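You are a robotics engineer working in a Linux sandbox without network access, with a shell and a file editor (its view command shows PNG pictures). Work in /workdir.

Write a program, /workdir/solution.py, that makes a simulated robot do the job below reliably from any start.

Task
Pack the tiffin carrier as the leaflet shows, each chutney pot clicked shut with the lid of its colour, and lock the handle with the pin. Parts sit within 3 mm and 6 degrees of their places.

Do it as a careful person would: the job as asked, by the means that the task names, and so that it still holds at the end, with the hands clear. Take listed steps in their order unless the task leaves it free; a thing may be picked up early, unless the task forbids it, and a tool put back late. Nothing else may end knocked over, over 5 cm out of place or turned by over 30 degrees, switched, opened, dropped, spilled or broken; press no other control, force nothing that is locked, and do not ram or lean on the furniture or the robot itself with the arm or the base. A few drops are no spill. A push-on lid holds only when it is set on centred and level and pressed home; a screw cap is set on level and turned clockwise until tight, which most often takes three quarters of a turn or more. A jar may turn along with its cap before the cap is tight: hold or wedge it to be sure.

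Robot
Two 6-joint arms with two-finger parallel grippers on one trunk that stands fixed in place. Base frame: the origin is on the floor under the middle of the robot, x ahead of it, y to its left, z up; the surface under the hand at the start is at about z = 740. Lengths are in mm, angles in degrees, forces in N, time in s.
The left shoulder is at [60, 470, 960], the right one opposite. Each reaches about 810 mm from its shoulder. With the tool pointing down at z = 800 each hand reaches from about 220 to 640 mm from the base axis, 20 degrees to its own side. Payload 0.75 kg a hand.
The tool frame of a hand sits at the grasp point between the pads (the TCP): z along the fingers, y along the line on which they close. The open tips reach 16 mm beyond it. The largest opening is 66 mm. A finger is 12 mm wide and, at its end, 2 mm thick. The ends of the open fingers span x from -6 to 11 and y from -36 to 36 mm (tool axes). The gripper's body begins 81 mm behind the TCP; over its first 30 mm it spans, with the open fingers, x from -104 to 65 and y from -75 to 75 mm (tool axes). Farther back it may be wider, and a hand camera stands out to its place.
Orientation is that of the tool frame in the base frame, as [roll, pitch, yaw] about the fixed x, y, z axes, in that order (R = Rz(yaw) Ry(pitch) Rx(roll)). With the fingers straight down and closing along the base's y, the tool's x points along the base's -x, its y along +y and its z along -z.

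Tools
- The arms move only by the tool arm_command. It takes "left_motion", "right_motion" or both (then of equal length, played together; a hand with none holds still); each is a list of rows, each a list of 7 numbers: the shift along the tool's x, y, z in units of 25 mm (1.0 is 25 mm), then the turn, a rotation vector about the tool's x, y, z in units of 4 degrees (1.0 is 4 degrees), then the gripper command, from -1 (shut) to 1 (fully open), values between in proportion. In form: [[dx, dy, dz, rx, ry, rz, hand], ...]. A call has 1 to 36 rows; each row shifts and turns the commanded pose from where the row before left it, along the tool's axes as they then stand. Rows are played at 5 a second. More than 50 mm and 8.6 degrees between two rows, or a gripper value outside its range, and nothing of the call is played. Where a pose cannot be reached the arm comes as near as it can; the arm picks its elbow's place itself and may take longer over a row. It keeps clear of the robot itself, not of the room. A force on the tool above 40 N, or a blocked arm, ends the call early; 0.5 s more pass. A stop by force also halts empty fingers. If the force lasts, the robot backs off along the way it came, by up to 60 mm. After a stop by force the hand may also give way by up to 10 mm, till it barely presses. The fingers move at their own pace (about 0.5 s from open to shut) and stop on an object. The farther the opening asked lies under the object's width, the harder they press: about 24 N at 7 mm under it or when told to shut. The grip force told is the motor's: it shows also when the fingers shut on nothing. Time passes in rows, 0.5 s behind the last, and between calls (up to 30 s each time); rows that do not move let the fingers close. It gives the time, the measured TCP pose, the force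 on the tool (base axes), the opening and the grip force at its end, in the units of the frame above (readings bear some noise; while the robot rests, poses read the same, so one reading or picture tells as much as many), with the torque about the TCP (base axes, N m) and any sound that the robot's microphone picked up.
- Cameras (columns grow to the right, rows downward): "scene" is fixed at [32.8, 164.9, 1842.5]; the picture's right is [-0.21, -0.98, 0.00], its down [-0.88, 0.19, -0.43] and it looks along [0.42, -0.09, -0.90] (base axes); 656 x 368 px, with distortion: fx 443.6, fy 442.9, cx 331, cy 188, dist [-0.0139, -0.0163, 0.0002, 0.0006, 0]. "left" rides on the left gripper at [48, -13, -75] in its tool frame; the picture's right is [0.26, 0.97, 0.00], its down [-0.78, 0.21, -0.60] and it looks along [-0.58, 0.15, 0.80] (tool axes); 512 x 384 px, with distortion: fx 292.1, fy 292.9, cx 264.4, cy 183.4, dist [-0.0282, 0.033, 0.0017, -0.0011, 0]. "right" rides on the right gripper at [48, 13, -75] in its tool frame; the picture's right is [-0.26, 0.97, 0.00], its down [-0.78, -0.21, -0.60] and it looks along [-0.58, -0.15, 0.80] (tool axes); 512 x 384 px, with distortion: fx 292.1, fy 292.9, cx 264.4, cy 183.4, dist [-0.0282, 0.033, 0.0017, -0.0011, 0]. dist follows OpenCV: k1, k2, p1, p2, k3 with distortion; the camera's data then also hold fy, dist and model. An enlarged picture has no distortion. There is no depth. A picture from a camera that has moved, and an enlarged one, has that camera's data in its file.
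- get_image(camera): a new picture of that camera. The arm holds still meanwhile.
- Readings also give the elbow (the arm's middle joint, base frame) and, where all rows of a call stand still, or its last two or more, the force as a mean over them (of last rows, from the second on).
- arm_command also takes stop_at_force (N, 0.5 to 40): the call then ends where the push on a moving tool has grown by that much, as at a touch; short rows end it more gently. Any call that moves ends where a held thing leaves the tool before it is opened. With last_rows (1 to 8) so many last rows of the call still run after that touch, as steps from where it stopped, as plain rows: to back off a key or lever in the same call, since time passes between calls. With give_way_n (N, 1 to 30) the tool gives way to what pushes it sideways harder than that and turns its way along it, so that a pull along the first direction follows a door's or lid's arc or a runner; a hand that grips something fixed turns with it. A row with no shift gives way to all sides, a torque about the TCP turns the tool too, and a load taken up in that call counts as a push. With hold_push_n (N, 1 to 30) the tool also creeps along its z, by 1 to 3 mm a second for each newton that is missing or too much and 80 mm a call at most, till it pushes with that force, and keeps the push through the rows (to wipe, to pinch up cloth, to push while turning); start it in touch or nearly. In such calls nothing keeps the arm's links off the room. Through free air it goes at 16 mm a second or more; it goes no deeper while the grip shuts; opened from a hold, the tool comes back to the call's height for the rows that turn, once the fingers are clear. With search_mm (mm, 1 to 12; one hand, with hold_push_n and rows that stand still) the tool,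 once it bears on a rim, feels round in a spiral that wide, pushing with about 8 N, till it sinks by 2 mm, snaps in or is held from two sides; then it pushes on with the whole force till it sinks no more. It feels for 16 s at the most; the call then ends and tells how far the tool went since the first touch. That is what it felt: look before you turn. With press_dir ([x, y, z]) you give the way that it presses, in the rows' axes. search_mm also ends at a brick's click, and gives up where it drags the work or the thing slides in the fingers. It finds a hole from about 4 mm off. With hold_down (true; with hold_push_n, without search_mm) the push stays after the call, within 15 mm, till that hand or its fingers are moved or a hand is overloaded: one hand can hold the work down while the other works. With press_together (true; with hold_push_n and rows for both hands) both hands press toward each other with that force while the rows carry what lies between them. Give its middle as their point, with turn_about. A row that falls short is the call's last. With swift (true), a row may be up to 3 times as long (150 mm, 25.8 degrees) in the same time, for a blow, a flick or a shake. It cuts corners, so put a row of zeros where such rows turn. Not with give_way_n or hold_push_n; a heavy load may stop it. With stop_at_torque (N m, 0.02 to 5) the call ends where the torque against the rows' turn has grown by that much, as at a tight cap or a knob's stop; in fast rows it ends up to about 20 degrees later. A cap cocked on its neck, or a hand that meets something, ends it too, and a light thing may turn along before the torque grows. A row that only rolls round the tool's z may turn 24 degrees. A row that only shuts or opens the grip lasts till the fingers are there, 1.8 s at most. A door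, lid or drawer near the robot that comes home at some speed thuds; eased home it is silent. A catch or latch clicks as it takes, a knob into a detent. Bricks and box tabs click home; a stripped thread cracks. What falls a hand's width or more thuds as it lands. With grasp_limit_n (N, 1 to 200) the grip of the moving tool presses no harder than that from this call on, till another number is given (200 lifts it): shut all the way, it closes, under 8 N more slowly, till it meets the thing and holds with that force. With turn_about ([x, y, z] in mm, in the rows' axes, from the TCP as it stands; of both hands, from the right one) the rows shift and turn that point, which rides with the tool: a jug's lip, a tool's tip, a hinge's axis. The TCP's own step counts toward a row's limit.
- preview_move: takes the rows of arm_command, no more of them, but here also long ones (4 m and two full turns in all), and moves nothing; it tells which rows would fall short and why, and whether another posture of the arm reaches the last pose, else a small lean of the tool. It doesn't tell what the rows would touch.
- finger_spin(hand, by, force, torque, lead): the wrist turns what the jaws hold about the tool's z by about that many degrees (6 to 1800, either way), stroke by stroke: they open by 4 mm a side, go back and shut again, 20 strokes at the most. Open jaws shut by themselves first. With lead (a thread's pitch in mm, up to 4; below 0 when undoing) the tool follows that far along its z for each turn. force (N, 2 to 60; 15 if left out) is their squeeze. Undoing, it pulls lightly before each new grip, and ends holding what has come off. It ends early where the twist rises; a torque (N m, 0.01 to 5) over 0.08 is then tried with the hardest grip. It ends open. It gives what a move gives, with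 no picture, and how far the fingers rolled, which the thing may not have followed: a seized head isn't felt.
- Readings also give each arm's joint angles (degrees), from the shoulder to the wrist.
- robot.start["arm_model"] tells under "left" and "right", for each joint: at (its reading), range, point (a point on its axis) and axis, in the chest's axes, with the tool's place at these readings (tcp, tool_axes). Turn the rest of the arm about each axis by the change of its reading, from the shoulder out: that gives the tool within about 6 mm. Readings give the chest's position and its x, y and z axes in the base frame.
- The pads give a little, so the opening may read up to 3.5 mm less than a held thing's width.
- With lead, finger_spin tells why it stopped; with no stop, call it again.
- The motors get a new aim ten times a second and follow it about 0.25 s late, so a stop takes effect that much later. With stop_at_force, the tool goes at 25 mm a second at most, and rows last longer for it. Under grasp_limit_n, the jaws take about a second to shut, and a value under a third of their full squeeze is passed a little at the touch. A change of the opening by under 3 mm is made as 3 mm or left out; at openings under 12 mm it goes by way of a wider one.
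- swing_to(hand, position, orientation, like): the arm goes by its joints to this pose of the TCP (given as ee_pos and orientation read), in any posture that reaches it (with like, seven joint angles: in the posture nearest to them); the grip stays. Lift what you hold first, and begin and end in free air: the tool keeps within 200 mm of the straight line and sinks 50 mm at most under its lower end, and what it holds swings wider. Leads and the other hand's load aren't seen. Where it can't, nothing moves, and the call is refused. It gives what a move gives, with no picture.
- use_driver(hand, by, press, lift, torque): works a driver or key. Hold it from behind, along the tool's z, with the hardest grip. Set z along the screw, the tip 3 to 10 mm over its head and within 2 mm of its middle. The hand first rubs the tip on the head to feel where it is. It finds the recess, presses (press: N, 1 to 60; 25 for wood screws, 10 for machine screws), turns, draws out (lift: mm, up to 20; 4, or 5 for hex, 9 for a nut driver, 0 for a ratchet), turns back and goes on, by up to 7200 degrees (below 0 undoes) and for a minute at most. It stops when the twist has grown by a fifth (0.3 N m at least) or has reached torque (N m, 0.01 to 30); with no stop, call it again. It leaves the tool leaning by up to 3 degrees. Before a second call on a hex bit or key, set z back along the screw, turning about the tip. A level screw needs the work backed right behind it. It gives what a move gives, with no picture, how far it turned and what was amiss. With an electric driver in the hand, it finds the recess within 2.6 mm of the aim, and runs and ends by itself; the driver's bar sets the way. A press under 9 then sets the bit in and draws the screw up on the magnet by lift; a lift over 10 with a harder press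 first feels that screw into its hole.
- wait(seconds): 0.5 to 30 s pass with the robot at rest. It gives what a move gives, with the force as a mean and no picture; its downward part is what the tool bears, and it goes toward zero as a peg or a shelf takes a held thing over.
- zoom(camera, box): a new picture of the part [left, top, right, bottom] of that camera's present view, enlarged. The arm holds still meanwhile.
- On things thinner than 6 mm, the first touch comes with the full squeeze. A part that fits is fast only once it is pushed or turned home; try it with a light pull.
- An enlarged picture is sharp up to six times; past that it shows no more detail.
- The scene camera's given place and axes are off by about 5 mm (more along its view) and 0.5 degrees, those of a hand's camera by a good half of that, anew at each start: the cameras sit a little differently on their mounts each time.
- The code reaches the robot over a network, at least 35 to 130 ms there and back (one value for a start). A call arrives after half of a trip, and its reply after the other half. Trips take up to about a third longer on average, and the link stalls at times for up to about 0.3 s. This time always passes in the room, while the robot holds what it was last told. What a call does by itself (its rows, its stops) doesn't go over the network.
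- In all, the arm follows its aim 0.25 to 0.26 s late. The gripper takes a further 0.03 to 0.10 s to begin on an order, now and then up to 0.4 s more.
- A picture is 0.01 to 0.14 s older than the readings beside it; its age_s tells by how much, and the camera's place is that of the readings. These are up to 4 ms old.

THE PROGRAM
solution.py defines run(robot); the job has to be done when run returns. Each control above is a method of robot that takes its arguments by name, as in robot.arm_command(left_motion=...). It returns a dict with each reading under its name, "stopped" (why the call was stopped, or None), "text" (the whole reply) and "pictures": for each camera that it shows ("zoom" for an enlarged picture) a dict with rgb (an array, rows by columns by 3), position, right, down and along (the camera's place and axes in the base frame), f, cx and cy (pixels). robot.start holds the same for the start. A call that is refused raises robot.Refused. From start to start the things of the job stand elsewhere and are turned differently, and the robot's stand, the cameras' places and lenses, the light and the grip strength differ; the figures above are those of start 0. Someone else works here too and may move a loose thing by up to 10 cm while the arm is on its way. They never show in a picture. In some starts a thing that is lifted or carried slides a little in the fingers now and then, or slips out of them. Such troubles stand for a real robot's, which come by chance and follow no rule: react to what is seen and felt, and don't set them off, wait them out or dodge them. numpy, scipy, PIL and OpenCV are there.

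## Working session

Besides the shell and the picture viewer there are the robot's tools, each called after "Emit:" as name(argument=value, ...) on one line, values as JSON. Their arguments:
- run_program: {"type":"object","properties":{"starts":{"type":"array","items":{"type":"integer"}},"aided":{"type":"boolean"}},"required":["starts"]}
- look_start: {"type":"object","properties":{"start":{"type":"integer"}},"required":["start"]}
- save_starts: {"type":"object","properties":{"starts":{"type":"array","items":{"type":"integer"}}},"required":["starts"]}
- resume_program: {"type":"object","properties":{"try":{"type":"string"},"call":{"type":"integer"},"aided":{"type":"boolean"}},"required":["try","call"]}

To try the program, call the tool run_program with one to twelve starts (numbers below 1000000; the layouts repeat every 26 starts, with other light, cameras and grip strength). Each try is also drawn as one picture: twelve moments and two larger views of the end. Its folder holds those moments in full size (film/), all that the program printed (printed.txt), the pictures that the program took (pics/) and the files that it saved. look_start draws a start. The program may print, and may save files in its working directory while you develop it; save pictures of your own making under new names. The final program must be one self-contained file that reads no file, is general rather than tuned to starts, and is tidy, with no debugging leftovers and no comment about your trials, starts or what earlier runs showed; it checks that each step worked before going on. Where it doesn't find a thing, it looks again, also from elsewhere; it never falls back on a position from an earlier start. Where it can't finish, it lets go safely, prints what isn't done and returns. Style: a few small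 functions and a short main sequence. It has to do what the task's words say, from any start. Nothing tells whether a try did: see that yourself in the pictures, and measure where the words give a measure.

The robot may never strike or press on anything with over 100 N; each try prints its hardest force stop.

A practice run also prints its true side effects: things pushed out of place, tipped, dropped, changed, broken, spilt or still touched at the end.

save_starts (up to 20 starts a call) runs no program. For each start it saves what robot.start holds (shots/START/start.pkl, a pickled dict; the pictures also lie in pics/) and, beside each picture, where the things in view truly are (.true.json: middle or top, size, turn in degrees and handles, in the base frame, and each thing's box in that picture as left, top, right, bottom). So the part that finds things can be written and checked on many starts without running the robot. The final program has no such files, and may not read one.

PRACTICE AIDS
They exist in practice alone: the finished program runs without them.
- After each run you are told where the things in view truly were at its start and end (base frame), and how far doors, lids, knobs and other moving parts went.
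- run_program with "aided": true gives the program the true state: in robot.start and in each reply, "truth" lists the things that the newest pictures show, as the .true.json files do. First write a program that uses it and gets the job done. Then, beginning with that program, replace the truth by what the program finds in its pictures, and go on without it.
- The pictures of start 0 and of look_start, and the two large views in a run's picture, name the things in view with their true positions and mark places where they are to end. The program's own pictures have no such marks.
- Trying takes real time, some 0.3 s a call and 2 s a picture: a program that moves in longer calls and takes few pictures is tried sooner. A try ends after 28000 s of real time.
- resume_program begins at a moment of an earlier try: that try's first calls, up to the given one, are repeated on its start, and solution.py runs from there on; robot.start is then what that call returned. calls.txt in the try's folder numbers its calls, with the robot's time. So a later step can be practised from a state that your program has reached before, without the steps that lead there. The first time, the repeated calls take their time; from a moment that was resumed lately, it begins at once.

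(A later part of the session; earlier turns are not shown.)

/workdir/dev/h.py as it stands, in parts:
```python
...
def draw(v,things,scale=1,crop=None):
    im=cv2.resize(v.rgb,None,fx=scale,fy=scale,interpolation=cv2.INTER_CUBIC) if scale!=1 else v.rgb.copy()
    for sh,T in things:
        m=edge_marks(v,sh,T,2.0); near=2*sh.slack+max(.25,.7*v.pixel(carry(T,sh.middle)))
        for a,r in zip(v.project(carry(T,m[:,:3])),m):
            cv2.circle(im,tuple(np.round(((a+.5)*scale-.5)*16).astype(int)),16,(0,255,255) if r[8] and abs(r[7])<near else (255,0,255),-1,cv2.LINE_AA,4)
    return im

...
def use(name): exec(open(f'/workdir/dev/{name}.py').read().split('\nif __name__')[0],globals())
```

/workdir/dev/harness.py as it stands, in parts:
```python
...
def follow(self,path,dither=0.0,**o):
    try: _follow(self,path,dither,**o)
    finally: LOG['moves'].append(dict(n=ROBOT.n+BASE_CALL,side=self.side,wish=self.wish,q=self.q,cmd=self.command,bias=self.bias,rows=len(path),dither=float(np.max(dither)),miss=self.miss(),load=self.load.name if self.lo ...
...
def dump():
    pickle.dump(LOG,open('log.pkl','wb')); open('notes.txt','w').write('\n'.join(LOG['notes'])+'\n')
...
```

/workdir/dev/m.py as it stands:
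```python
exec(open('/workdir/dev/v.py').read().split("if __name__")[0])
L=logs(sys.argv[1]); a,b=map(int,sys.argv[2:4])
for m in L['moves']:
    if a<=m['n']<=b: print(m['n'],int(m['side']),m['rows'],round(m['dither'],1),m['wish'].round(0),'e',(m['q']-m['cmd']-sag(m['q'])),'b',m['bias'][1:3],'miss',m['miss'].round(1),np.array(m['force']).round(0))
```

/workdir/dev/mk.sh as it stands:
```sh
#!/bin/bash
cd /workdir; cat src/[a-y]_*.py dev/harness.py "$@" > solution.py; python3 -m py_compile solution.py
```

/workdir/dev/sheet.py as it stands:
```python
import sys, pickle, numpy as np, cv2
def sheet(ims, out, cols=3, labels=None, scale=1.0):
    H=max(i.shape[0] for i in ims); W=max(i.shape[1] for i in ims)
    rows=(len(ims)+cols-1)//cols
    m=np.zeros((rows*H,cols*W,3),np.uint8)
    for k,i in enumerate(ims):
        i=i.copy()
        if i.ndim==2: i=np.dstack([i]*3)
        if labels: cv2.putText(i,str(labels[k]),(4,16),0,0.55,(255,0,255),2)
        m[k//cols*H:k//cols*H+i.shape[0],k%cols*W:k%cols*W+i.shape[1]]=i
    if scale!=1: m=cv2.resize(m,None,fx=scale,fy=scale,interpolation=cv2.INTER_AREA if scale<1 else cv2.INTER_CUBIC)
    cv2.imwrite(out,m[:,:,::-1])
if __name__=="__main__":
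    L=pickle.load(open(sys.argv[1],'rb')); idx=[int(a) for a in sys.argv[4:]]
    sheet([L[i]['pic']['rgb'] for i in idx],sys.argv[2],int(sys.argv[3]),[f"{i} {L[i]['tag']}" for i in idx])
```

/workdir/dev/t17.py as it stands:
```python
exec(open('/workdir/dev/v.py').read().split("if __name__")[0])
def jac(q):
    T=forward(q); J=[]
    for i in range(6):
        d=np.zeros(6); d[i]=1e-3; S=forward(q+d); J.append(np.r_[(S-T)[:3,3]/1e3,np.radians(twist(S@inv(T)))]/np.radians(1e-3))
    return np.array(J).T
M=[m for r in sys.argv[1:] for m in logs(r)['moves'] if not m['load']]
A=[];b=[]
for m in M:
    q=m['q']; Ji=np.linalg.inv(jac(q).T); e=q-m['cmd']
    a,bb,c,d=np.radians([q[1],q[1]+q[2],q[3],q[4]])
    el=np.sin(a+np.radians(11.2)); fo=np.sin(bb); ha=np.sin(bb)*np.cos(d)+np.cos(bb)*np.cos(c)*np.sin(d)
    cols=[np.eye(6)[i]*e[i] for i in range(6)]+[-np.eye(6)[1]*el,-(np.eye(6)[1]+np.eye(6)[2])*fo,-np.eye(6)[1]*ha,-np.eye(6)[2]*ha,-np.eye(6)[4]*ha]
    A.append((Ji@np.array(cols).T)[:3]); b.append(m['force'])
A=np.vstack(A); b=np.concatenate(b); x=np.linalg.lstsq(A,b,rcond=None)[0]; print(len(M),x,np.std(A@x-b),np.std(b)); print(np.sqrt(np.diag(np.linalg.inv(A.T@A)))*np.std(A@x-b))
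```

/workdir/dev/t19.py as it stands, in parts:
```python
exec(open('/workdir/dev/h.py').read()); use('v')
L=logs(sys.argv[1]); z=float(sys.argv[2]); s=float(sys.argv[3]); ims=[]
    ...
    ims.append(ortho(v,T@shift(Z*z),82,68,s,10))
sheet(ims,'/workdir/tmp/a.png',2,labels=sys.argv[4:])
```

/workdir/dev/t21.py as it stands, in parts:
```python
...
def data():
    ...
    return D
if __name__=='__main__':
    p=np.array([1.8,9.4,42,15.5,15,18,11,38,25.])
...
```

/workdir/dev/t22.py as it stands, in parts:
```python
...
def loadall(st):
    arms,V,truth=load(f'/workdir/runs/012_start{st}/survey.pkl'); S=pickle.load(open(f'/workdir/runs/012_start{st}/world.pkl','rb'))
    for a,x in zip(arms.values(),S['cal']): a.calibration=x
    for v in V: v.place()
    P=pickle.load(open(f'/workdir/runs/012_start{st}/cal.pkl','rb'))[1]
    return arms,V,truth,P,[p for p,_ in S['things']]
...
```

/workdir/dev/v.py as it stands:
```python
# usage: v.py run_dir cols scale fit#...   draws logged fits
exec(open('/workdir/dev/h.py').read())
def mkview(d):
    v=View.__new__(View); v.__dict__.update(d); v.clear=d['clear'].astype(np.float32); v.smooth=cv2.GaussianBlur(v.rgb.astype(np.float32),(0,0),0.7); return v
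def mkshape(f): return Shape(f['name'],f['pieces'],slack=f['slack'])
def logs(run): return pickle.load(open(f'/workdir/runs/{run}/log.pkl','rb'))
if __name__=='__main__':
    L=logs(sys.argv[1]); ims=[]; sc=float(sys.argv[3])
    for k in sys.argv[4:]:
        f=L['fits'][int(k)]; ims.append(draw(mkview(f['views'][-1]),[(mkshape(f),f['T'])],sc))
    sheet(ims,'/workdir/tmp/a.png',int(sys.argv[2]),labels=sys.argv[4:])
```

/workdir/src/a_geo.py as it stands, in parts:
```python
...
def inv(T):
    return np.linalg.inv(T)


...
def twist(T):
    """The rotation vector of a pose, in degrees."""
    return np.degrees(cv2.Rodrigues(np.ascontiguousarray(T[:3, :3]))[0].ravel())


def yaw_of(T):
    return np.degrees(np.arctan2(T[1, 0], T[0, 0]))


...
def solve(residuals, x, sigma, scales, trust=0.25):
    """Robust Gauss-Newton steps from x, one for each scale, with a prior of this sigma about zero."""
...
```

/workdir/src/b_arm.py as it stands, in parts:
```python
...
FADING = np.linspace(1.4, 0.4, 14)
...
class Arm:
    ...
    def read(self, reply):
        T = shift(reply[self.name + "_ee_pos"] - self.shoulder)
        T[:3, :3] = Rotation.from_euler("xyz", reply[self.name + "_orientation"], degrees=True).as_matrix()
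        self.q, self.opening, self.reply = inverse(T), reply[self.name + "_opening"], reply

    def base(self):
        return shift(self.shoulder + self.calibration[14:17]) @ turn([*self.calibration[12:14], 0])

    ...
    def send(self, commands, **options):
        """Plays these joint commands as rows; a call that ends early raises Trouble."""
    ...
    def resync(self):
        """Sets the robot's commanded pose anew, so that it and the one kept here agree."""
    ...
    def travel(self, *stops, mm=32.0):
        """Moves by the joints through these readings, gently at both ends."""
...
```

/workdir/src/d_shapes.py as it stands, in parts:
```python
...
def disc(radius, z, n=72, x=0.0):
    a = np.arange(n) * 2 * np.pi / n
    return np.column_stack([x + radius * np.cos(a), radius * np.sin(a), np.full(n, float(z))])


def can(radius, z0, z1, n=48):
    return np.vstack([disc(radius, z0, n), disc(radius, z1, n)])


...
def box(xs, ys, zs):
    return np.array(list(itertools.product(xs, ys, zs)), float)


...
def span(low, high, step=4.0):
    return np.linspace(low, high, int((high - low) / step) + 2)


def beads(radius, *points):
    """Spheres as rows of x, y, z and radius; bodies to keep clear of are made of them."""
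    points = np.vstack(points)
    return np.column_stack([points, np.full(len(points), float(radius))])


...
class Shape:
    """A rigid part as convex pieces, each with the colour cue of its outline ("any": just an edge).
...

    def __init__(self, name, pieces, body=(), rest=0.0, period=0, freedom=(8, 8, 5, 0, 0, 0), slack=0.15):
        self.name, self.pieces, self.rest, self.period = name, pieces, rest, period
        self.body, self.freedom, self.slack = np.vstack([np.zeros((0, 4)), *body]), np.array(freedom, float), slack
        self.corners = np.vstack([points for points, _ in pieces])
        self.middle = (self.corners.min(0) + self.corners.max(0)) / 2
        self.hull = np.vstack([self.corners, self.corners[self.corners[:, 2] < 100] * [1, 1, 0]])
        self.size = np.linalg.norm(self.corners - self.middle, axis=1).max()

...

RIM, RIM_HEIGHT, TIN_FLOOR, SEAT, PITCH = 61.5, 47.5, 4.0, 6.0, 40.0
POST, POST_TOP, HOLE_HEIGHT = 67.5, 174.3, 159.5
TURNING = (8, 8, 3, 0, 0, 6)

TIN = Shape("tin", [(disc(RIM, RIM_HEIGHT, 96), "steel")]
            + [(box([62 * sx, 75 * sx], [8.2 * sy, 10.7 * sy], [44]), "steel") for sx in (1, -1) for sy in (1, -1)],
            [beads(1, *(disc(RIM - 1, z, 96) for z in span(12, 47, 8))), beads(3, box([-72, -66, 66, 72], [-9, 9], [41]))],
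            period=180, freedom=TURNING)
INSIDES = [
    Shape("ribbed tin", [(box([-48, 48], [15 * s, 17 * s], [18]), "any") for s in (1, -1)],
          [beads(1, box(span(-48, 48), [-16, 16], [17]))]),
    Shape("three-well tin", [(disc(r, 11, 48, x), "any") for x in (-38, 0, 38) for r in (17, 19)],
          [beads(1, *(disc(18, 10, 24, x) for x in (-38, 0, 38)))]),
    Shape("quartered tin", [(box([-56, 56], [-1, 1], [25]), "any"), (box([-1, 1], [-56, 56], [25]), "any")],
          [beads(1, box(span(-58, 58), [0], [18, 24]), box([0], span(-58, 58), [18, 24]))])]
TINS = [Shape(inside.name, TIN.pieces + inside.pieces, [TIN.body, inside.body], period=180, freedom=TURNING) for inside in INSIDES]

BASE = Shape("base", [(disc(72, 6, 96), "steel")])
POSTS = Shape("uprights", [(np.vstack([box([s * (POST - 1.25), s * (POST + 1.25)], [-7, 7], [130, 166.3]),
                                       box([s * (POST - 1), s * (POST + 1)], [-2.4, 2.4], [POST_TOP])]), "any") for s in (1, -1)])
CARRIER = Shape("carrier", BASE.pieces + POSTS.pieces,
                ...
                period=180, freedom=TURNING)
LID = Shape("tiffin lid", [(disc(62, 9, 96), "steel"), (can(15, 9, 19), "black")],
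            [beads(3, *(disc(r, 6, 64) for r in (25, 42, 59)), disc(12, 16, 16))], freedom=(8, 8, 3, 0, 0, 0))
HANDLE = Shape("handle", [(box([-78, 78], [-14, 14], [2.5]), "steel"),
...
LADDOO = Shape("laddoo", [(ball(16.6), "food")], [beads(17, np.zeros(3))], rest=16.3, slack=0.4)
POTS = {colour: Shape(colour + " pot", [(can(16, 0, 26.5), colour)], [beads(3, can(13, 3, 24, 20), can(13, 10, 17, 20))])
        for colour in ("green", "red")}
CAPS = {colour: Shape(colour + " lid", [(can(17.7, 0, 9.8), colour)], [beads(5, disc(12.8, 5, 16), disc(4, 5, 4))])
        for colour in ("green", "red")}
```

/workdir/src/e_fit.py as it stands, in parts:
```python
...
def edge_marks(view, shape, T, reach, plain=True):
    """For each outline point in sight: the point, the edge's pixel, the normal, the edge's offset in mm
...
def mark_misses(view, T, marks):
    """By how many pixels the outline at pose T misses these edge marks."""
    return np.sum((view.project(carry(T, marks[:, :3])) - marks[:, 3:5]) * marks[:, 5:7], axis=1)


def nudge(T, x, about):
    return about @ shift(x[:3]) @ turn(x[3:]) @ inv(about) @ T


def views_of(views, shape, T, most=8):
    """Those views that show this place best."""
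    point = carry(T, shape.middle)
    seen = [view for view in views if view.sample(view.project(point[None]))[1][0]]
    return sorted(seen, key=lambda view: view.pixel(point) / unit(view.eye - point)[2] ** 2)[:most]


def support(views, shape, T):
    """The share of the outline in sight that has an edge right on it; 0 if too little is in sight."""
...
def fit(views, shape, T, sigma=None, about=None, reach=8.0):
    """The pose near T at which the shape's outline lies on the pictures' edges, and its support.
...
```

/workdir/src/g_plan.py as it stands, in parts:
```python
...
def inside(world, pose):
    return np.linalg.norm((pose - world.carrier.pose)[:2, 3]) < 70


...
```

```bash
cd /workdir && export OMP_NUM_THREADS=1 && python3 - <<'E'
s=open('src/d_shapes.py').read()
a=s.index('TIN = Shape("tin"'); b=s.index('BASE = Shape')
new='''TIN = Shape("tin", [(disc(RIM, RIM_HEIGHT, 96), "steel")]
            + [(box([62 * sx, 75 * sx], [8.5 * sy, 11 * sy], [43]), "steel") for sx in (1, -1) for sy in (1, -1)],
            [beads(1, *(disc(RIM - 1, z, 96) for z in span(12, 47, 8))), beads(3, box([-72, -66, 66, 72], [-9, 9], [37]))],
            period=180, freedom=TURNING)
RIM_TOP = [(disc(60.85, RIM_HEIGHT, 128), 1.7)] + [
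    (box(span(64 * sx, 73 * sx, 2 * sx), [9.75 * sy], [40.2]), 2.4) for sx in (1, -1) for sy in (1, -1)]
INSIDES = [
    Shape("ribbed tin", [(box(span(-46, 46, 3), [y], [16.3]), 2.4) for y in (-15.5, 15.5)],
          [beads(1, box(span(-48, 48), [-15.5, 15.5], [15.5]))]),
    Shape("three-well tin", [(disc(18.1, 11.7, 36, x), 1.8) for x in (-WELL, 0, WELL)],
          [beads(1, *(disc(18, 10.7, 24, x) for x in (-WELL, 0, WELL)))]),
    Shape("quartered tin", [(box(span(-55, 55, 3), [0], [25]), 2.4), (box([0], span(-55, 55, 3), [25]), 2.4)],
          [beads(1, box(span(-58, 58), [0], [18, 24]), box([0], span(-58, 58), [18, 24]))])]
TINS = [Shape(inside.name, RIM_TOP + inside.pieces, [TIN.body, inside.body], period=180, freedom=TURNING) for inside in INSIDES]

'''
s=s[:a]+new+s[b:]
s=s.replace("RIM, RIM_HEIGHT, TIN_FLOOR, SEAT, PITCH = 61.5, 47.5, 4.0, 6.0, 40.0","RIM, RIM_HEIGHT, TIN_FLOOR, WELL, SEAT, PITCH = 61.5, 47.5, 4.0, 38.1, 6.0, 40.0")
open('src/d_shapes.py','w').write(s)
E
cat > dev/t23.py <<'E'
exec(open('/workdir/dev/h.py').read()); use('t22')
def dimfit(name,make,p,sig,inst,free,reaches=(3,2,1.5,1),most=10):
    p=np.array(p,float); n=len(p); inst=[(views_of(V,make(p),T,most),T) for V,T in inst]
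    for reach in reaches:
        obs=[]; base=make(p)
        for vs,T in inst:
            o=[]
            for i,(pts,cue) in enumerate(base.pieces):
                one=Shape('x',[(pts,cue)]); one.middle=base.middle; tree=cKDTree(pts)
                for v in vs:
                    m=edge_marks(v,one,T,reach); m=m[m[:,8]>0]
                    if len(m): idx=tree.query(m[:,:3])[1]; o.append((i,v,idx,m,m[:,:3]-pts[idx]))
            obs.append(o)
        def res1(M,T,o):
            return np.concatenate([mark_misses(v,T,np.c_[M.pieces[i][0][idx]+d,m[:,3:]]) for i,v,idx,m,d in o])
        for _ in range(2):
            H=np.diag(1/np.maximum(np.array(sig,float),1e-4)**2); g=np.zeros(n); keep=[]; M=make(p); Ms=[make(p+0.01*e) for e in np.eye(n)]; allr=[]
            for (vs,T),o in zip(inst,obs):
                r=res1(M,T,o); A=np.array([res1(m,T,o)-r for m in Ms]).T*100; B=np.array([res1(M,nudge(T,0.01*e,T),o)-r for e in np.eye(6)]).T*100
                w=1/(1+(r/.6)**2)**2; C=np.linalg.inv(B.T@(B*w[:,None])+np.diag(1/np.maximum(np.array(free,float),1e-4)**2)); E_=A.T@(B*w[:,None])
                H+=A.T@(A*w[:,None])-E_@C@E_.T; g+=A.T@(w*r)-E_@C@(B.T@(w*r)); keep.append((C,E_,B.T@(w*r))); allr+=list(r)
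            d=-np.linalg.solve(H,g); p=p+d
            inst=[(vs,nudge(T,-C@(b+E_.T@d),T)) for (vs,T),(C,E_,b) in zip(inst,keep)]
    print(name,p,'med',np.median(np.abs(allr)).round(2),'sup',np.round([support(vs,make(p),T) for vs,T in inst],2)); return p,inst
def regauged():
    D={}
    for st in (0,1,2,4,5,8,10,11):
        arms,V,truth,P,poses=loadall(st); zs=[]
        for k in range(3):
            vs=views_of(V,TIN,poses[1+k],10); poses[1+k],_=fit(vs,Shape('r',RIM_TOP),poses[1+k],[3,3,3,0,0,3],reach=4); zs.append(poses[1+k][2,3])
        D[st]=(V,poses,np.mean(zs))
    return D
def at(T,z): T=T.copy(); T[2,3]=z; return T
if __name__=='__main__':
    D=regauged(); print([round(d[2],1) for d in D.values()])
    inst=lambda ks,rest=0:[(V,at(P[k],z+rest)) for V,P,z in D.values() for k in ks if P[k] is not None]
    dimfit('cross z',lambda p:Shape('c',RIM_TOP+[(box(span(-55,55,3),[0],[p[0]]),2.4),(box([0],span(-55,55,3),[p[0]]),2.4)]),[25],[5],inst([3]),[3,3,1,0,0,3],(6,4,3,2,1))
    dimfit('ribs',lambda p:Shape('c',RIM_TOP+[(box(span(-46,46,3),[y],[p[1]]),2.4) for y in (-p[0],p[0])]),[15.5,16.3],[2,3],inst([1]),[3,3,1,0,0,3])
    dimfit('base r z',lambda p:Shape('c',[(disc(p[0],p[1],96),'steel')]),[72,6],[2,3],inst([0]),[3,3,0,0,0,0])
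    dimfit('base r z0 z1',lambda p:Shape('c',[(can(p[0],p[1],p[2],96),'steel')]),[72,4,6],[2,3,3],inst([0]),[3,3,0,0,0,0])
    dimfit('lid r z knob r z0 z1',lambda p:Shape('c',[(disc(p[0],p[1],96),'steel'),(can(p[2],p[3],p[4]),'black')]),[62,9,15,9,19],[2,3,2,3,3],inst([4]),[3,3,0,0,0,0])
    dimfit('pot r0 r1 z0 z1',lambda p:Shape('c',[(np.vstack([disc(p[0],p[2],48),disc(p[1],p[3],48)]),'green')]),[16,16,0,26.5],[2,2,2,2],inst([14,15]),[3,3,0,0,0,0])
    dimfit('cap r0 r1 z0 z1',lambda p:Shape('c',[(np.vstack([disc(p[0],p[2],48),disc(p[1],p[3],48)]),'green')]),[17.7,17.7,0,9.8],[2,2,2,2],inst([17,18]),[3,3,0,0,0,0])
E
python3 dev/t23.py
```

```text
[np.float64(741.9), np.float64(741.7), np.float64(741.8), np.float64(741.5), np.float64(741.8), np.float64(741.3), np.float64(741.3), np.float64(740.7)]
cross z [25.59] med 0.24 sup [0.79 0.78 0.84 0.69 0.72 0.7  0.52 0.61]
ribs [15.48 16.54] med 0.25 sup [0.78 0.7  0.75 0.64 0.64 0.56 0.65 0.73]
base r z [71.95  4.97] med 0.18 sup [0.91 0.92 0.92 0.93 0.92 0.91 0.91 0.9 ]
base r z0 z1 [72.05  4.75  5.29] med 0.18 sup [0.88 0.91 0.91 0.93 0.91 0.92 0.9  0.91]
lid r z knob r z0 z1 [62.05  7.82 17.67  8.66 17.78] med 0.15 sup [0.98 0.96 1.   1.   0.98 0.97 0.95 0.97]
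pot r0 r1 z0 z1 [15.58 15.35 -0.28 25.52] med 0.4 sup [0.94 0.91 0.89 0.76 0.83 0.86 0.94 0.92 0.94 0.9  0.81 0.89 0.85 0.82 0.88 0.94]
cap r0 r1 z0 z1 [17.81 18.42 -1.65  8.25] med 0.21 sup [0.99 0.97 0.97 0.92 0.95 0.97 0.98 0.97 0.94 0.77 0.97 0.95 0.97 0.94 0.97 0.97]
```

```bash
cd /workdir && export OMP_NUM_THREADS=1 && python3 - <<'E'
s=open('src/d_shapes.py').read()
for a,b in [('61.5, 47.5, 4.0','61.5, 48.4, 4.0'),('[40.2]','[41.1]'),('[16.3]), 2.4','[17.3]), 2.4'),('[-15.5, 15.5], [15.5]','[-15.5, 15.5], [16.3]'),('18.1, 11.7','18.1, 12.6'),('18, 10.7','18, 11.6'),('[0], [25])','[0], [26.5])'),('3), [25])','3), [26.5])'),('[18, 24]','[18, 25.5]'),('can(15, 9, 19)','can(17.6, 9.8, 19)'),('disc(12, 16, 16)','disc(14.5, 16, 16)'),('can(16, 0, 26.5)','can(15.7, 0.5, 26.7)'),('can(17.7, 0, 9.8)','can(18, 0, 9.5)'),
  ('slack=0.15):','slack=0.15, rough=None):'),('self.name, self.pieces, self.rest, self.period = name, pieces, rest, period','self.name, self.pieces, self.rest, self.period, self.rough = name, pieces, rest, period, rough or self'),
  ('[TIN.body, inside.body], period=180, freedom=TURNING) for inside in INSIDES]','[TIN.body, inside.body], period=180, freedom=TURNING, rough=TIN)\n        for inside in INSIDES]')]:
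    assert a in s,a; s=s.replace(a,b)
open('src/d_shapes.py','w').write(s)
E
cat > dev/t24.py <<'E'
exec(open('/workdir/dev/h.py').read()); use('t21')
ims=[];lab=[]
for n,v,T,kind,f in data():
    if f['about'] is None and v.clear.mean()>0.55: continue
    if f['about'] is None: T1,share=fit([v],TINS[kind],T,[3,3,2,0,0,2],reach=6); d=inv(T)@T1; d[:3,3]=(T1-T)[:3,3]; print(n,f['name'],round(share,2),T1[:3,3],round(yaw_of(T1),1),len(edge_marks(v,TINS[kind],T1,1)))
    else:
        T1,share=fit([v],TINS[kind],T,f['sigma'],f['about'],reach=6); tool=f['views'][-1]['tool']; H=inv(tool)@T1; print(n,'hand',round(share,2),H[:3,3],twist(inv(T)@T1),'tilt',T1[:2,2]*57.3,'old',(inv(tool)@f['T'])[:3,3],f['T'][:2,2]*57.3)
    ims.append(draw(v,[(TINS[kind],T1)],0.9)); lab.append(n)
sheet(ims[:16],'/workdir/tmp/a.png',4,labels=lab)
E
python3 dev/t24.py
```

```text
2:1 ribbed tin 0.83 [357.78 262.86 742.11] 90.0 75
2:2 hand 0.68 [ 1.82 58.98 46.32] [1.04 0.16 0.33] tilt [1.02 0.22] old [ 3.62 59.21 45.16] [-0.24 -1.09]
2:3 hand 0.64 [ 0.86 59.02 46.45] [ 0.3   1.66 -1.31] tilt [0.28 1.66] old [ 3.54 58.87 44.97] [0.12 0.11]
2:5 hand 0.67 [ 1.38 58.54 45.99] [ 1.03  1.37 -1.07] tilt [1.11 1.13] old [ 3.5  58.72 44.73] [ 0.05 -0.14]
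2:17 stack 0.67 [486.28  76.57 746.97] 87.2 36
2:19 stack 0.69 [486.98  76.56 746.3 ] 86.9 61
2:31 stack 0.99 [486.35  77.3  747.57] 86.9 78
2:33 stack 0.89 [487.31  77.38 747.23] 86.7 81
2:45 stack 0.89 [487.25  77.12 747.56] 86.8 88
2:47 stack 0.58 [485.8   77.53 748.28] 85.3 72
2:51 three-well tin 0.73 [373.18 463.85 741.72] 92.6 100
2:52 hand 0.63 [ 0.98 59.06 46.83] [-0.16 -0.87  0.46] tilt [ 0.16 -0.71] old [ 0.13 59.34 46.95] [0.76 1.23]
2:53 hand 0.69 [ 1.02 59.27 47.29] [-0.9  -2.    1.09] tilt [-0.89 -1.88] old [ 0.17 59.95 47.31] [-0.26  0.14]
2:54 stack 0.71 [487.22  77.47 748.97] 87.8 28
1:2 ribbed tin 0.84 [333.17 358.56 742.4 ] 89.6 69
1:3 hand 0.68 [ 1.65 58.9  47.36] [1.51 0.64 0.4 ] tilt [1.41 0.63] old [ 2.23 60.77 44.61] [-0.91  1.05]
1:4 hand 0.58 [ 1.79 59.01 47.9 ] [ 1.73  0.32 -0.46] tilt [1.91 0.05] old [ 2.41 60.68 44.64] [-0.47 -0.94]
1:6 hand 0.6 [ 1.26 59.12 47.73] [ 1.84  1.02 -0.3 ] tilt [2.22 0.87] old [ 2.05 60.66 44.56] [ 0.1  -0.08]
1:18 stack 1.0 [513.67 186.41 747.09] 88.3 60
1:20 stack 0.79 [513.69 185.68 746.35] 88.4 38
5:1 ribbed tin 0.78 [356.72 325.94 741.93] 179.8 68
5:2 hand 0.69 [-0.35 58.74 46.43] [1.03 0.68 0.  ] tilt [-0.55  0.94] old [-0.53 60.57 43.72] [-1.82 -1.41]
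5:3 hand 0.52 [-1.11 58.93 46.79] [ 2.07  0.16 -0.06] tilt [ 2.43 -0.38] old [-1.28 60.73 43.72] [-0.06 -0.04]
5:5 hand 0.58 [-1.88 59.17 46.76] [ 1.88  0.14 -0.15] tilt [1.91 0.03] old [-1.98 60.71 43.57] [-0.04  0.55]
```

View /workdir/tmp/a.png

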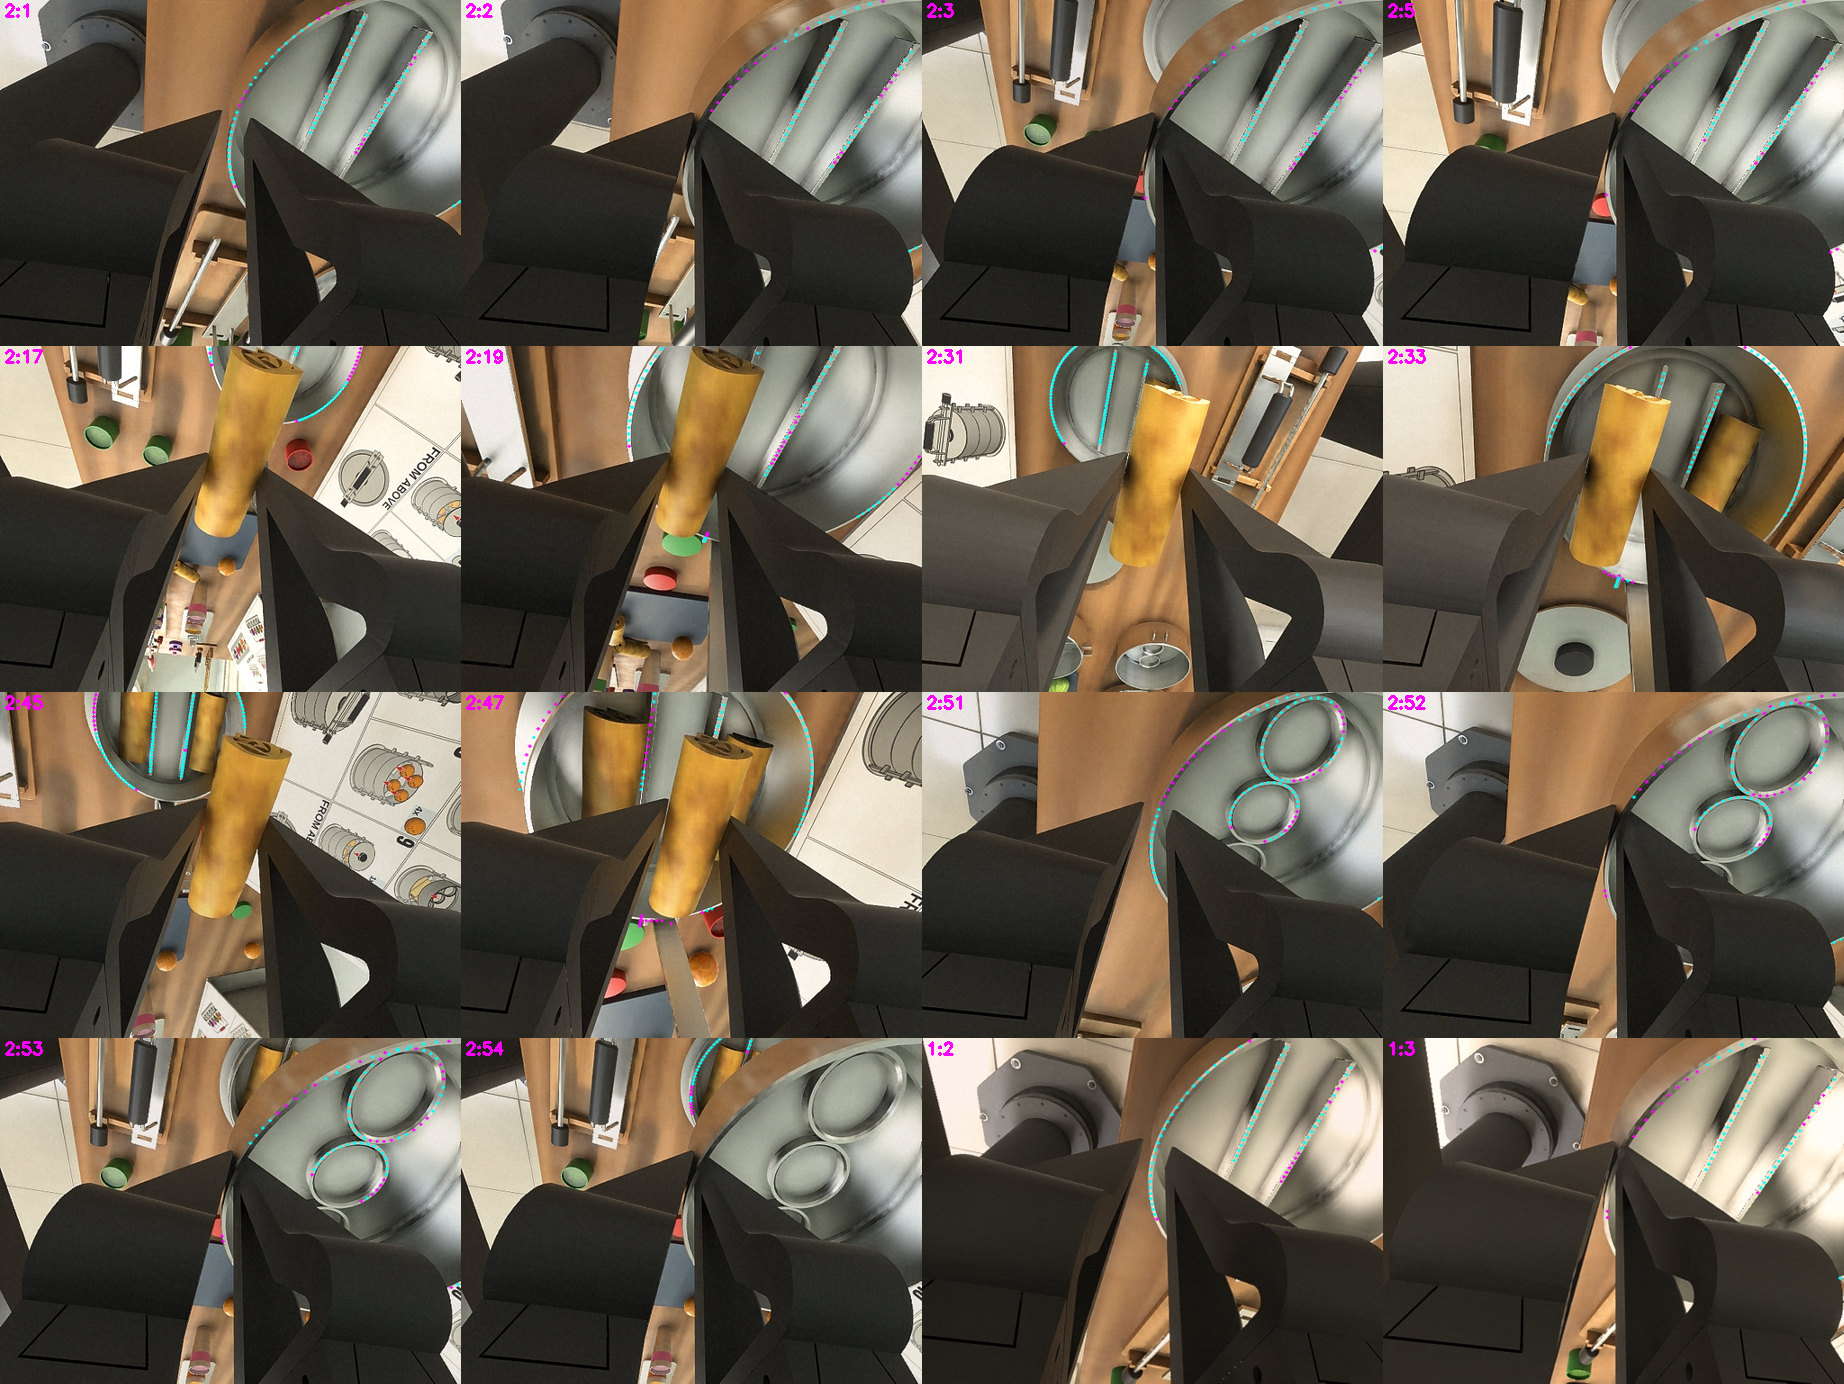

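```bash
cd /workdir && export OMP_NUM_THREADS=1 && sed -i "1s|.*|exec(open('/workdir/dev/h.py').read()); use('v')|" dev/m.py && tail -5 runs/016_start5/notes.txt | cut -c1-150; python3 dev/m.py 016_start5 85 200 | cut -c1-200; echo;  python3 dev/m.py 016_start2 126 162 | cut -c1-200
```

```text
[106] DONE ribbed tin [-0.1 -1.3  3.1] [-0.2  0.8  1.4] 0.80 [('tiffin c', [506.0, 126.0, 827.0], -94.0), ('ribbed t', [507.0, 126.0, 770.0], -94.0)]
[107] checkpoint ribbed tin t 274.00
[107] PLAN cheela roll right 0.23 l0 t24 d1 [504.4  -4.  754. ] -> [422.   40.  752.6]
[112]   fit#8 cheela roll  0.99 [ 0.3  0.2 -1.2] [ 0.  -0.2 -0.1]
[116] TROUBLE something is in the right hand's way
85 1 20 1.4 [-42.  36.  62.   1.  83.  47.] e [-0.09  0.05  0.26 -0.19 -0.04  0.06] b [0. 0.] miss [1.7 0.5 1.8] [ 0. -1. -2.]
86 1 15 1.4 [-42.  36.  62.   1.  83.  47.] e [-0.04  0.03  0.25  0.02 -0.08 -0.01] b [0. 0.] miss [ 0.7 -0.3  1.5] [ 6. -5. -0.]
87 1 15 1.4 [-42.  36.  62.   1.  83.  47.] e [-0.12  0.01  0.37 -0.02  0.29  0.03] b [-0.02 -0.15] miss [ 2.2 -0.6  1. ] [-5.  5. -5.]
88 1 15 1.4 [-42.  36.  62.   1.  83.  47.] e [0.03 0.01 0.38 0.09 0.18 0.25] b [-0.01 -0.28] miss [-0.5 -1.3  0.4] [-2.  2. -3.]
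89 1 15 1.4 [-42.  36.  62.   1.  83.  47.] e [-0.03  0.05  0.02  0.05  0.22 -0.12] b [-0.01 -0.34] miss [-0.8  0.8 -1.2] [-2.  2. -3.]
90 1 15 1.4 [-42.  36.  62.   1.  83.  47.] e [-0.01  0.01  0.14 -0.    0.21  0.14] b [-0.03 -0.15] miss [ 0.   0.  -0.3] [ 3. -1. -2.]
92 1 15 1.4 [-42.  36.  62.   1.  83.  47.] e [-0.13  0.18 -0.05  0.11 -0.02  0.01] b [-0.03 -0.15] miss [-0.6  1.6  0.4] [-1.  1. -3.]
93 1 15 1.4 [-42.  36.  62.   1.  83.  47.] e [ 0.14  0.29  0.1  -0.11  0.13  0.27] b [-0.12 -0.03] miss [-0.4 -1.4  1.8] [-0.  1. -3.]
94 1 15 1.4 [-42.  36.  62.   1.  83.  47.] e [ 0.02  0.29  0.32 -0.03 -0.13  0.16] b [-0.22 -0.07] miss [ 0.4 -0.   1.9] [ 9. -6. -0.]
95 1 15 1.4 [-42.  36.  62.   1.  83.  47.] e [ 0.07  0.22  0.29 -0.02  0.17  0.13] b [-0.26 -0.22] miss [ 0.5 -0.9 -0.1] [-2.  2. -4.]
96 1 15 1.4 [-42.  36.  62.   1.  83.  47.] e [ 0.02  0.21 -0.33  0.03  0.3  -0.05] b [-0.24 -0.26] miss [-1.2  1.2 -3.2] [-1.  2. -3.]
97 1 15 1.4 [-42.  36.  62.   1.  83.  47.] e [ 0.03  0.2  -0.25  0.06  0.09  0.05] b [-0.22 -0.02] miss [-1.2  1.  -1.5] [ 1. -1. -2.]
98 1 17 1.4 [-42.  37.  64.   1.  81.  47.] e [ 0.15 -0.16  0.74  0.13 -0.22  0.27] b [-0.21  0.14] miss [ 0.8 -2.6  1.1] [-1.  2. -3.]
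99 1 33 1.4 [-42.  44.  72.   2.  65.  46.] e [ 0.1   0.1   0.01  0.06  0.19 -0.08] b [-0.21  0.14] miss [ 0.1 -1.  -0.3] [ 2. -2. -2.]
100 1 17 1.4 [-42.  46.  72.   2.  63.  46.] e [ 0.06 -0.62  0.38  0.12 -0.25  0.06] b [-0.21  0.14] miss [-0.9  0.1 -5.1] [ 4. -3.  2.]
102 1 4 0.0 [-42.  43.  72.   2.  65.  46.] e [ 0.07 -0.39  0.3   0.02 -0.11  0.08] b [-0.21  0.14] miss [-0.2 -0.2 -3.4] [ 4. -4. -1.]
103 1 14 0.0 [-42.  35.  55.   1.  91.  47.] e [ 0.16 -0.05  0.52  0.02 -0.24  0.17] b [-0.21  0.14] miss [ 0.1 -1.4  1.1] [-2.  3. -3.]
104 1 12 0.0 [-46.  45.  47.  22.  87. 103.] e [ 0.09 -0.06 -0.16 -0.05 -0.01  0.08] b [-0.21  0.14] miss [-0.7  0.2 -2.7] [-1.  0. -1.]
108 1 29 0.0 [ 20. -35. 120.   0.  90.   0.] e [-0.03 -0.39  0.03  0.14  0.18  0.08] b [-0.21  0.14] miss [ 1.7  0.5 -1.1] [-2. -1. -2.]
109 -1 25 0.0 [45. 46. 67.  2. 42. 90.] e [ 0.03 -0.43  0.54  0.    0.13  0.07] b [0. 0.] miss [ 1.8  1.3 -1.1] [-1. -2. -0.]
111 -1 15 1.4 [45. 46. 67.  2. 42. 90.] e [-0.08 -0.18 -0.03  0.06  0.15 -0.06] b [0. 0.] miss [-0.6  0.4 -1.9] [-0. -1. -1.]
113 -1 17 1.4 [45. 50. 64.  2. 41. 90.] e [ 0.08 -0.14 -0.08  0.14  0.35  0.21] b [0. 0.] miss [ 1.1 -0.6 -1.5] [-3. -4. -0.]
114 -1 16 1.4 [45. 54. 61.  2. 41. 90.] e [ 0.09  0.06 -0.06  0.07  0.13  0.13] b [0. 0.] miss [ 1.  -0.5  0.5] [-2. -2. -1.]
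115 -1 15 1.4 [45. 54. 61.  2. 41. 90.] e [-0.06  0.07 -0.12 -0.24  0.48  0.26] b [-0.04  0.03] miss [-0.7  1.9  0.4] [1. 0. 1.]
116 -1 15 1.4 [45. 54. 61.  2. 41. 90.] e [-0.05  0.12  1.11  0.4  -0.68 -0.42] b [-0.05  0.08] miss [3.  2.  6.5] [ 9. 10. -3.]

126 -1 25 0.0 [-20. -35. 120.  -0.  90.  -0.] e [ 0.1  -0.36 -0.79 -0.19  0.39  0.18] b [ 0.09 -0.24] miss [-1.   0.7 -6.5] [0. 0. 3.]
127 1 29 0.0 [-54.  52.  52.  -1.  69. -10.] e [ 0.01 -0.09 -0.19  0.01  0.23  0.06] b [-0.1   0.03] miss [-0.8  0.9 -2.8] [ 1. -1. -0.]
129 1 15 1.4 [-54.  52.  52.  -1.  69. -10.] e [-0.05 -0.1   0.58 -0.03 -0.33  0.12] b [-0.1   0.03] miss [ 0.8 -0.   1.1] [ 2. -2. -1.]
130 1 15 1.4 [-54.  52.  52.  -1.  69. -10.] e [-0.   -0.25 -0.07 -0.08  0.02  0.1 ] b [ 0.02 -0.21] miss [-1.1  1.3 -3.8] [-3.  4. -0.]
131 1 15 1.4 [-54.  52.  52.  -1.  69. -10.] e [ 0.15 -0.02 -0.22 -0.03  0.3   0.2 ] b [ 0.16 -0.05] miss [-1.4 -1.1  0.1] [ 2. -3.  0.]
133 1 17 1.4 [-54.  55.  50.  -1.  68.  -9.] e [ 0.09 -0.13 -0.16  0.11  0.22  0.09] b [ 0.16 -0.05] miss [-1.4 -0.8 -0.7] [-2.  3. -0.]
134 1 16 1.4 [-53.  57.  49.  -1.  67.  -9.] e [ 0.12  0.13 -0.11 -0.15  0.08  0.15] b [ 0.16 -0.05] miss [-0.6 -0.9  2.1] [ 1. -2. -1.]
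135 1 15 1.4 [-53.  57.  49.  -1.  67.  -9.] e [ 0.06 -0.15  0.02 -0.01 -0.13  0.1 ] b [-0.01  0.05] miss [-0.7  0.4 -1.4] [ 1. -1. -1.]
136 1 15 1.4 [-53.  57.  49.  -1.  67.  -9.] e [ 0.07 -0.23 -0.01  0.02  0.02  0.09] b [0.08 0.  ] miss [-0.3  0.  -1.6] [ 1. -1. -1.]
137 1 15 1.4 [-53.  57.  49.  -1.  67.  -9.] e [-0.02 -0.08 -0.52 -0.04  0.31  0.13] b [0.17 0.01] miss [ 0.2  1.5 -1.7] [ 0. -2.  0.]
138 1 15 1.4 [-53.  57.  49.  -1.  67.  -9.] e [ 0.12  0.13  0.01 -0.07  0.29  0.04] b [0.12 0.25] miss [ 0.7 -2.5  4. ] [-4.  6. -1.]
139 1 15 1.4 [-53.  57.  49.  -1.  67.  -9.] e [-0.05  0.23 -0.1  -0.16  0.36  0.09] b [-0.03  0.09] miss [1.9 0.2 2. ] [ 0. -1. -2.]
141 1 19 1.4 [-53.  61.  46.  -1.  67.  -9.] e [ 0.06 -0.27 -0.16 -0.09  0.26  0.06] b [-0.15  0.1 ] miss [-1.7  1.1 -4.7] [-3.  6.  0.]
143 1 6 0.0 [-53.  57.  45.  -1.  71.  -9.] e [ 0.07  0.26  0.12 -0.16  0.14 -0.04] b [-0.15  0.1 ] miss [-0.  -0.9  2.3] [-0.  1. -2.]
145 1 14 0.0 [-42.  39.  48. -10.  86.  51.] e [-0.05  0.22  0.37  0.21 -0.29 -0.02] b [-0.15  0.1 ] miss [-0.9 -0.1  3.2] [ 6. -5.  0.]
147 1 15 1.4 [-42.  39.  48. -10.  86.  51.] e [-0.02 -0.01  0.37  0.2  -0.2  -0.02] b [-0.15  0.1 ] miss [-0.8 -0.5  1. ] [10. -8.  2.]
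148 1 15 1.4 [-42.  39.  48. -10.  86.  51.] e [-0.05 -0.01 -0.14  0.1   0.25 -0.1 ] b [-0.05 -0.14] miss [-0.   0.4 -2.2] [-5.  4. -4.]
150 1 31 1.4 [-41.  46.  65. -12.  62.  56.] e [ 0.08 -0.19 -0.17  0.18  0.12 -0.12] b [-0.05 -0.14] miss [-2.3  0.5 -3.9] [0. 0. 1.]
151 1 15 1.4 [-41.  46.  65. -12.  62.  56.] e [-0.16  0.1  -0.06 -0.02  0.11  0.01] b [-0.05 -0.14] miss [ 0.6  1.8 -0.6] [ 1. -2. -2.]
152 1 15 1.4 [-41.  46.  65. -12.  62.  56.] e [-0.05  0.07 -0.08  0.23  0.4  -0.14] b [-0.08 -0.02] miss [-0.3 -1.1 -0.5] [ 0.  0. -0.]
154 1 17 1.4 [-41.  47.  67. -14.  60.  60.] e [ 0.11 -0.12  0.14  0.06  0.01  0.03] b [-0.08 -0.02] miss [-1.7 -1.4 -1.3] [ 2. -1. -1.]
155 1 15 1.4 [-41.  47.  67. -14.  60.  60.] e [ 0.12 -0.19 -0.39  0.16  0.29 -0.03] b [ 0.04 -0.09] miss [-2.5  0.6 -3.8] [ 2. -2.  1.]
156 1 15 1.4 [-41.  47.  67. -14.  60.  60.] e [ 0.03  0.06 -0.13  0.29  0.35 -0.07] b [0.13 0.15] miss [ 1.  -0.8  2.1] [ 3. -2. -1.]
157 1 15 1.4 [-41.  47.  67. -14.  60.  60.] e [-0.    0.13 -0.22  0.3   0.17 -0.18] b [0.01 0.14] miss [-0.2  0.5  1. ] [ 2. -1. -2.]
158 1 15 1.4 [-41.  47.  67. -14.  60.  60.] e [ 0.17  0.19 -0.3   0.06  0.01  0.37] b [-0.07  0.19] miss [-1.4  0.1  0.4] [ 3. -3. -2.]
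159 1 15 1.4 [-41.  47.  67. -14.  60.  60.] e [ 0.04  0.09  0.23  0.2   0.15 -0.15] b [-0.14  0.25] miss [ 2.4 -1.5  2. ] [ 4. -3. -2.]
160 1 16 1.4 [-41.  48.  67. -14.  59.  60.] e [ 0.04 -0.06 -0.45 -0.08  0.48  0.01] b [-0.11  0.01] miss [-0.5  2.1 -3.9] [-1.  0. -1.]
162 1 4 0.0 [-41.  46.  66. -13.  61.  59.] e [ 0.09  0.21 -0.21 -0.07  0.06  0.03] b [-0.11  0.01] miss [-0.5  1.1 -0.2] [ 4. -3. -1.]
```

```bash
cd /workdir && export OMP_NUM_THREADS=1 && cat dev/t18.py | head -30; cat > dev/e3.py <<'E'
def experiment(w,tag):
    a=w.packer; a.resync(); R=[]
    def rec(tag): R.append(dict(tag=tag,q=a.q.copy(),cmd=a.command.copy(),F=a.reply['left_contact_force'],M=a.reply['left_wrist_torque'],t=a.reply['time_s'],ja=a.reply['left_joint angles'],text=a.reply['text'] if len(R)<30 else ''))
    q0=np.array([-42,36,50,-10,86,51.]); a.travel(q0); a.resync(); rec('start')
    for k in range(6): a.send([a.command]*2); rec('static2')
    for k in range(4): a.read(ROBOT.wait(seconds=1.0)); rec('wait')
    for k in range(8):
        a.follow([q0]*15,np.r_[1,FADING]); rec('dither')
        a.read(ROBOT.wait(seconds=1.0)); rec('wait')
        a.send([a.command]*6); rec('static6')
        a.resync(); rec('resync')
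    pickle.dump(R,open('rec.pkl','wb'))
E
dev/mk.sh dev/e3.py
```

```text
exec(open('/workdir/dev/t17.py').read().split("M=[m")[0])
L=logs(sys.argv[1]); a,b=map(int,sys.argv[2:4]); D=[]
for m in L['moves']:
    q=m['q']; tau=jac(q).T@-np.r_[m['force'],m['torque']]; e=m['cmd']+sag(q)-q; d=tau/STIFFNESS-e
    if m['side']==1 and m['n']>69: D.append(np.r_[d,e,tau,q])
    if a<=m['n']<=b: print(m['n'],m['rows'],m['wish'].round(0)[1:3],'e',e[:5],'tau',tau[:5],'d',d[:5])
D=np.array(D); print(D[:,:6].std(0)); print(np.corrcoef(D[:,[0,1,2,4]].T)); print([np.corrcoef(D[:,6+i],D[:,12+i])[0,1].round(2) for i in range(6)])
```

Emit:
run_program(starts=[0], aided=true)

```text
start 0: the program ran to its end; ended at 81 s after 45 calls; force stops 0; side effects: none; picture: runs/017_start0/film.png
truly, at the start (base frame, mm): tiffin carrier middle [545.0, 80.0, 827.0], turned -90.0 degrees; ribbed tin middle [397.0, 255.0, 764.0], turned 171.0 degrees; three well tin middle [407.0, 454.0, 764.0], turned -120.0 degrees; quartered tin middle [625.0, 411.0, 764.0], turned -175.0 degrees; cheela roll middle [712.0, -301.0, 753.0], turned -41.0 degrees; cheela roll middle [521.0, -383.0, 753.0], turned 14.0 degrees; cheela roll middle [503.0, -182.0, 761.0], turned -91.0 degrees; laddoo middle [385.0, -310.0, 764.0], turned -90.0 degrees; laddoo middle [330.0, -128.0, 756.0], turned -4.0 degrees; laddoo middle [555.0, -310.0, 764.0], turned -90.0 degrees; laddoo middle [562.0, -226.0, 764.0], turned -90.0 degrees; green chutney pot middle [493.0, -45.0, 753.0], turned 96.0 degrees; red chutney pot middle [408.0, -68.0, 753.0], turned 149.0 degrees; green chutney pot middle [317.0, -278.0, 753.0], turned 2.0 degrees; tiffin lid middle [562.0, 246.0, 749.0], turned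 -87.0 degrees; carrying handle middle [410.0, 59.0, 786.0], turned -90.0 degrees
truly, at the end (base frame, mm): tiffin carrier middle [545.0, 80.0, 827.0], turned -90.0 degrees; ribbed tin middle [397.0, 255.0, 764.0], turned 171.0 degrees; three well tin middle [407.0, 454.0, 764.0], turned -120.0 degrees; quartered tin middle [625.0, 411.0, 764.0], turned -175.0 degrees; cheela roll middle [712.0, -301.0, 753.0], turned -41.0 degrees; cheela roll middle [521.0, -383.0, 753.0], turned 14.0 degrees; cheela roll middle [503.0, -182.0, 761.0], turned -91.0 degrees; laddoo middle [385.0, -310.0, 764.0], turned -90.0 degrees; laddoo middle [330.0, -128.0, 756.0], turned -4.0 degrees; laddoo middle [555.0, -310.0, 764.0], turned -90.0 degrees; laddoo middle [562.0, -226.0, 764.0], turned -90.0 degrees; green chutney pot middle [493.0, -45.0, 753.0], turned 96.0 degrees; red chutney pot middle [408.0, -68.0, 753.0], turned 149.0 degrees; green chutney pot middle [317.0, -278.0, 753.0], turned 2.0 degrees; tiffin lid middle [562.0, 246.0, 749.0], turned -87.0 degrees; carrying handle middle [410.0, 59.0, 786.0], turned -90.0 degrees
calls 45 real 36 cpu 1
```

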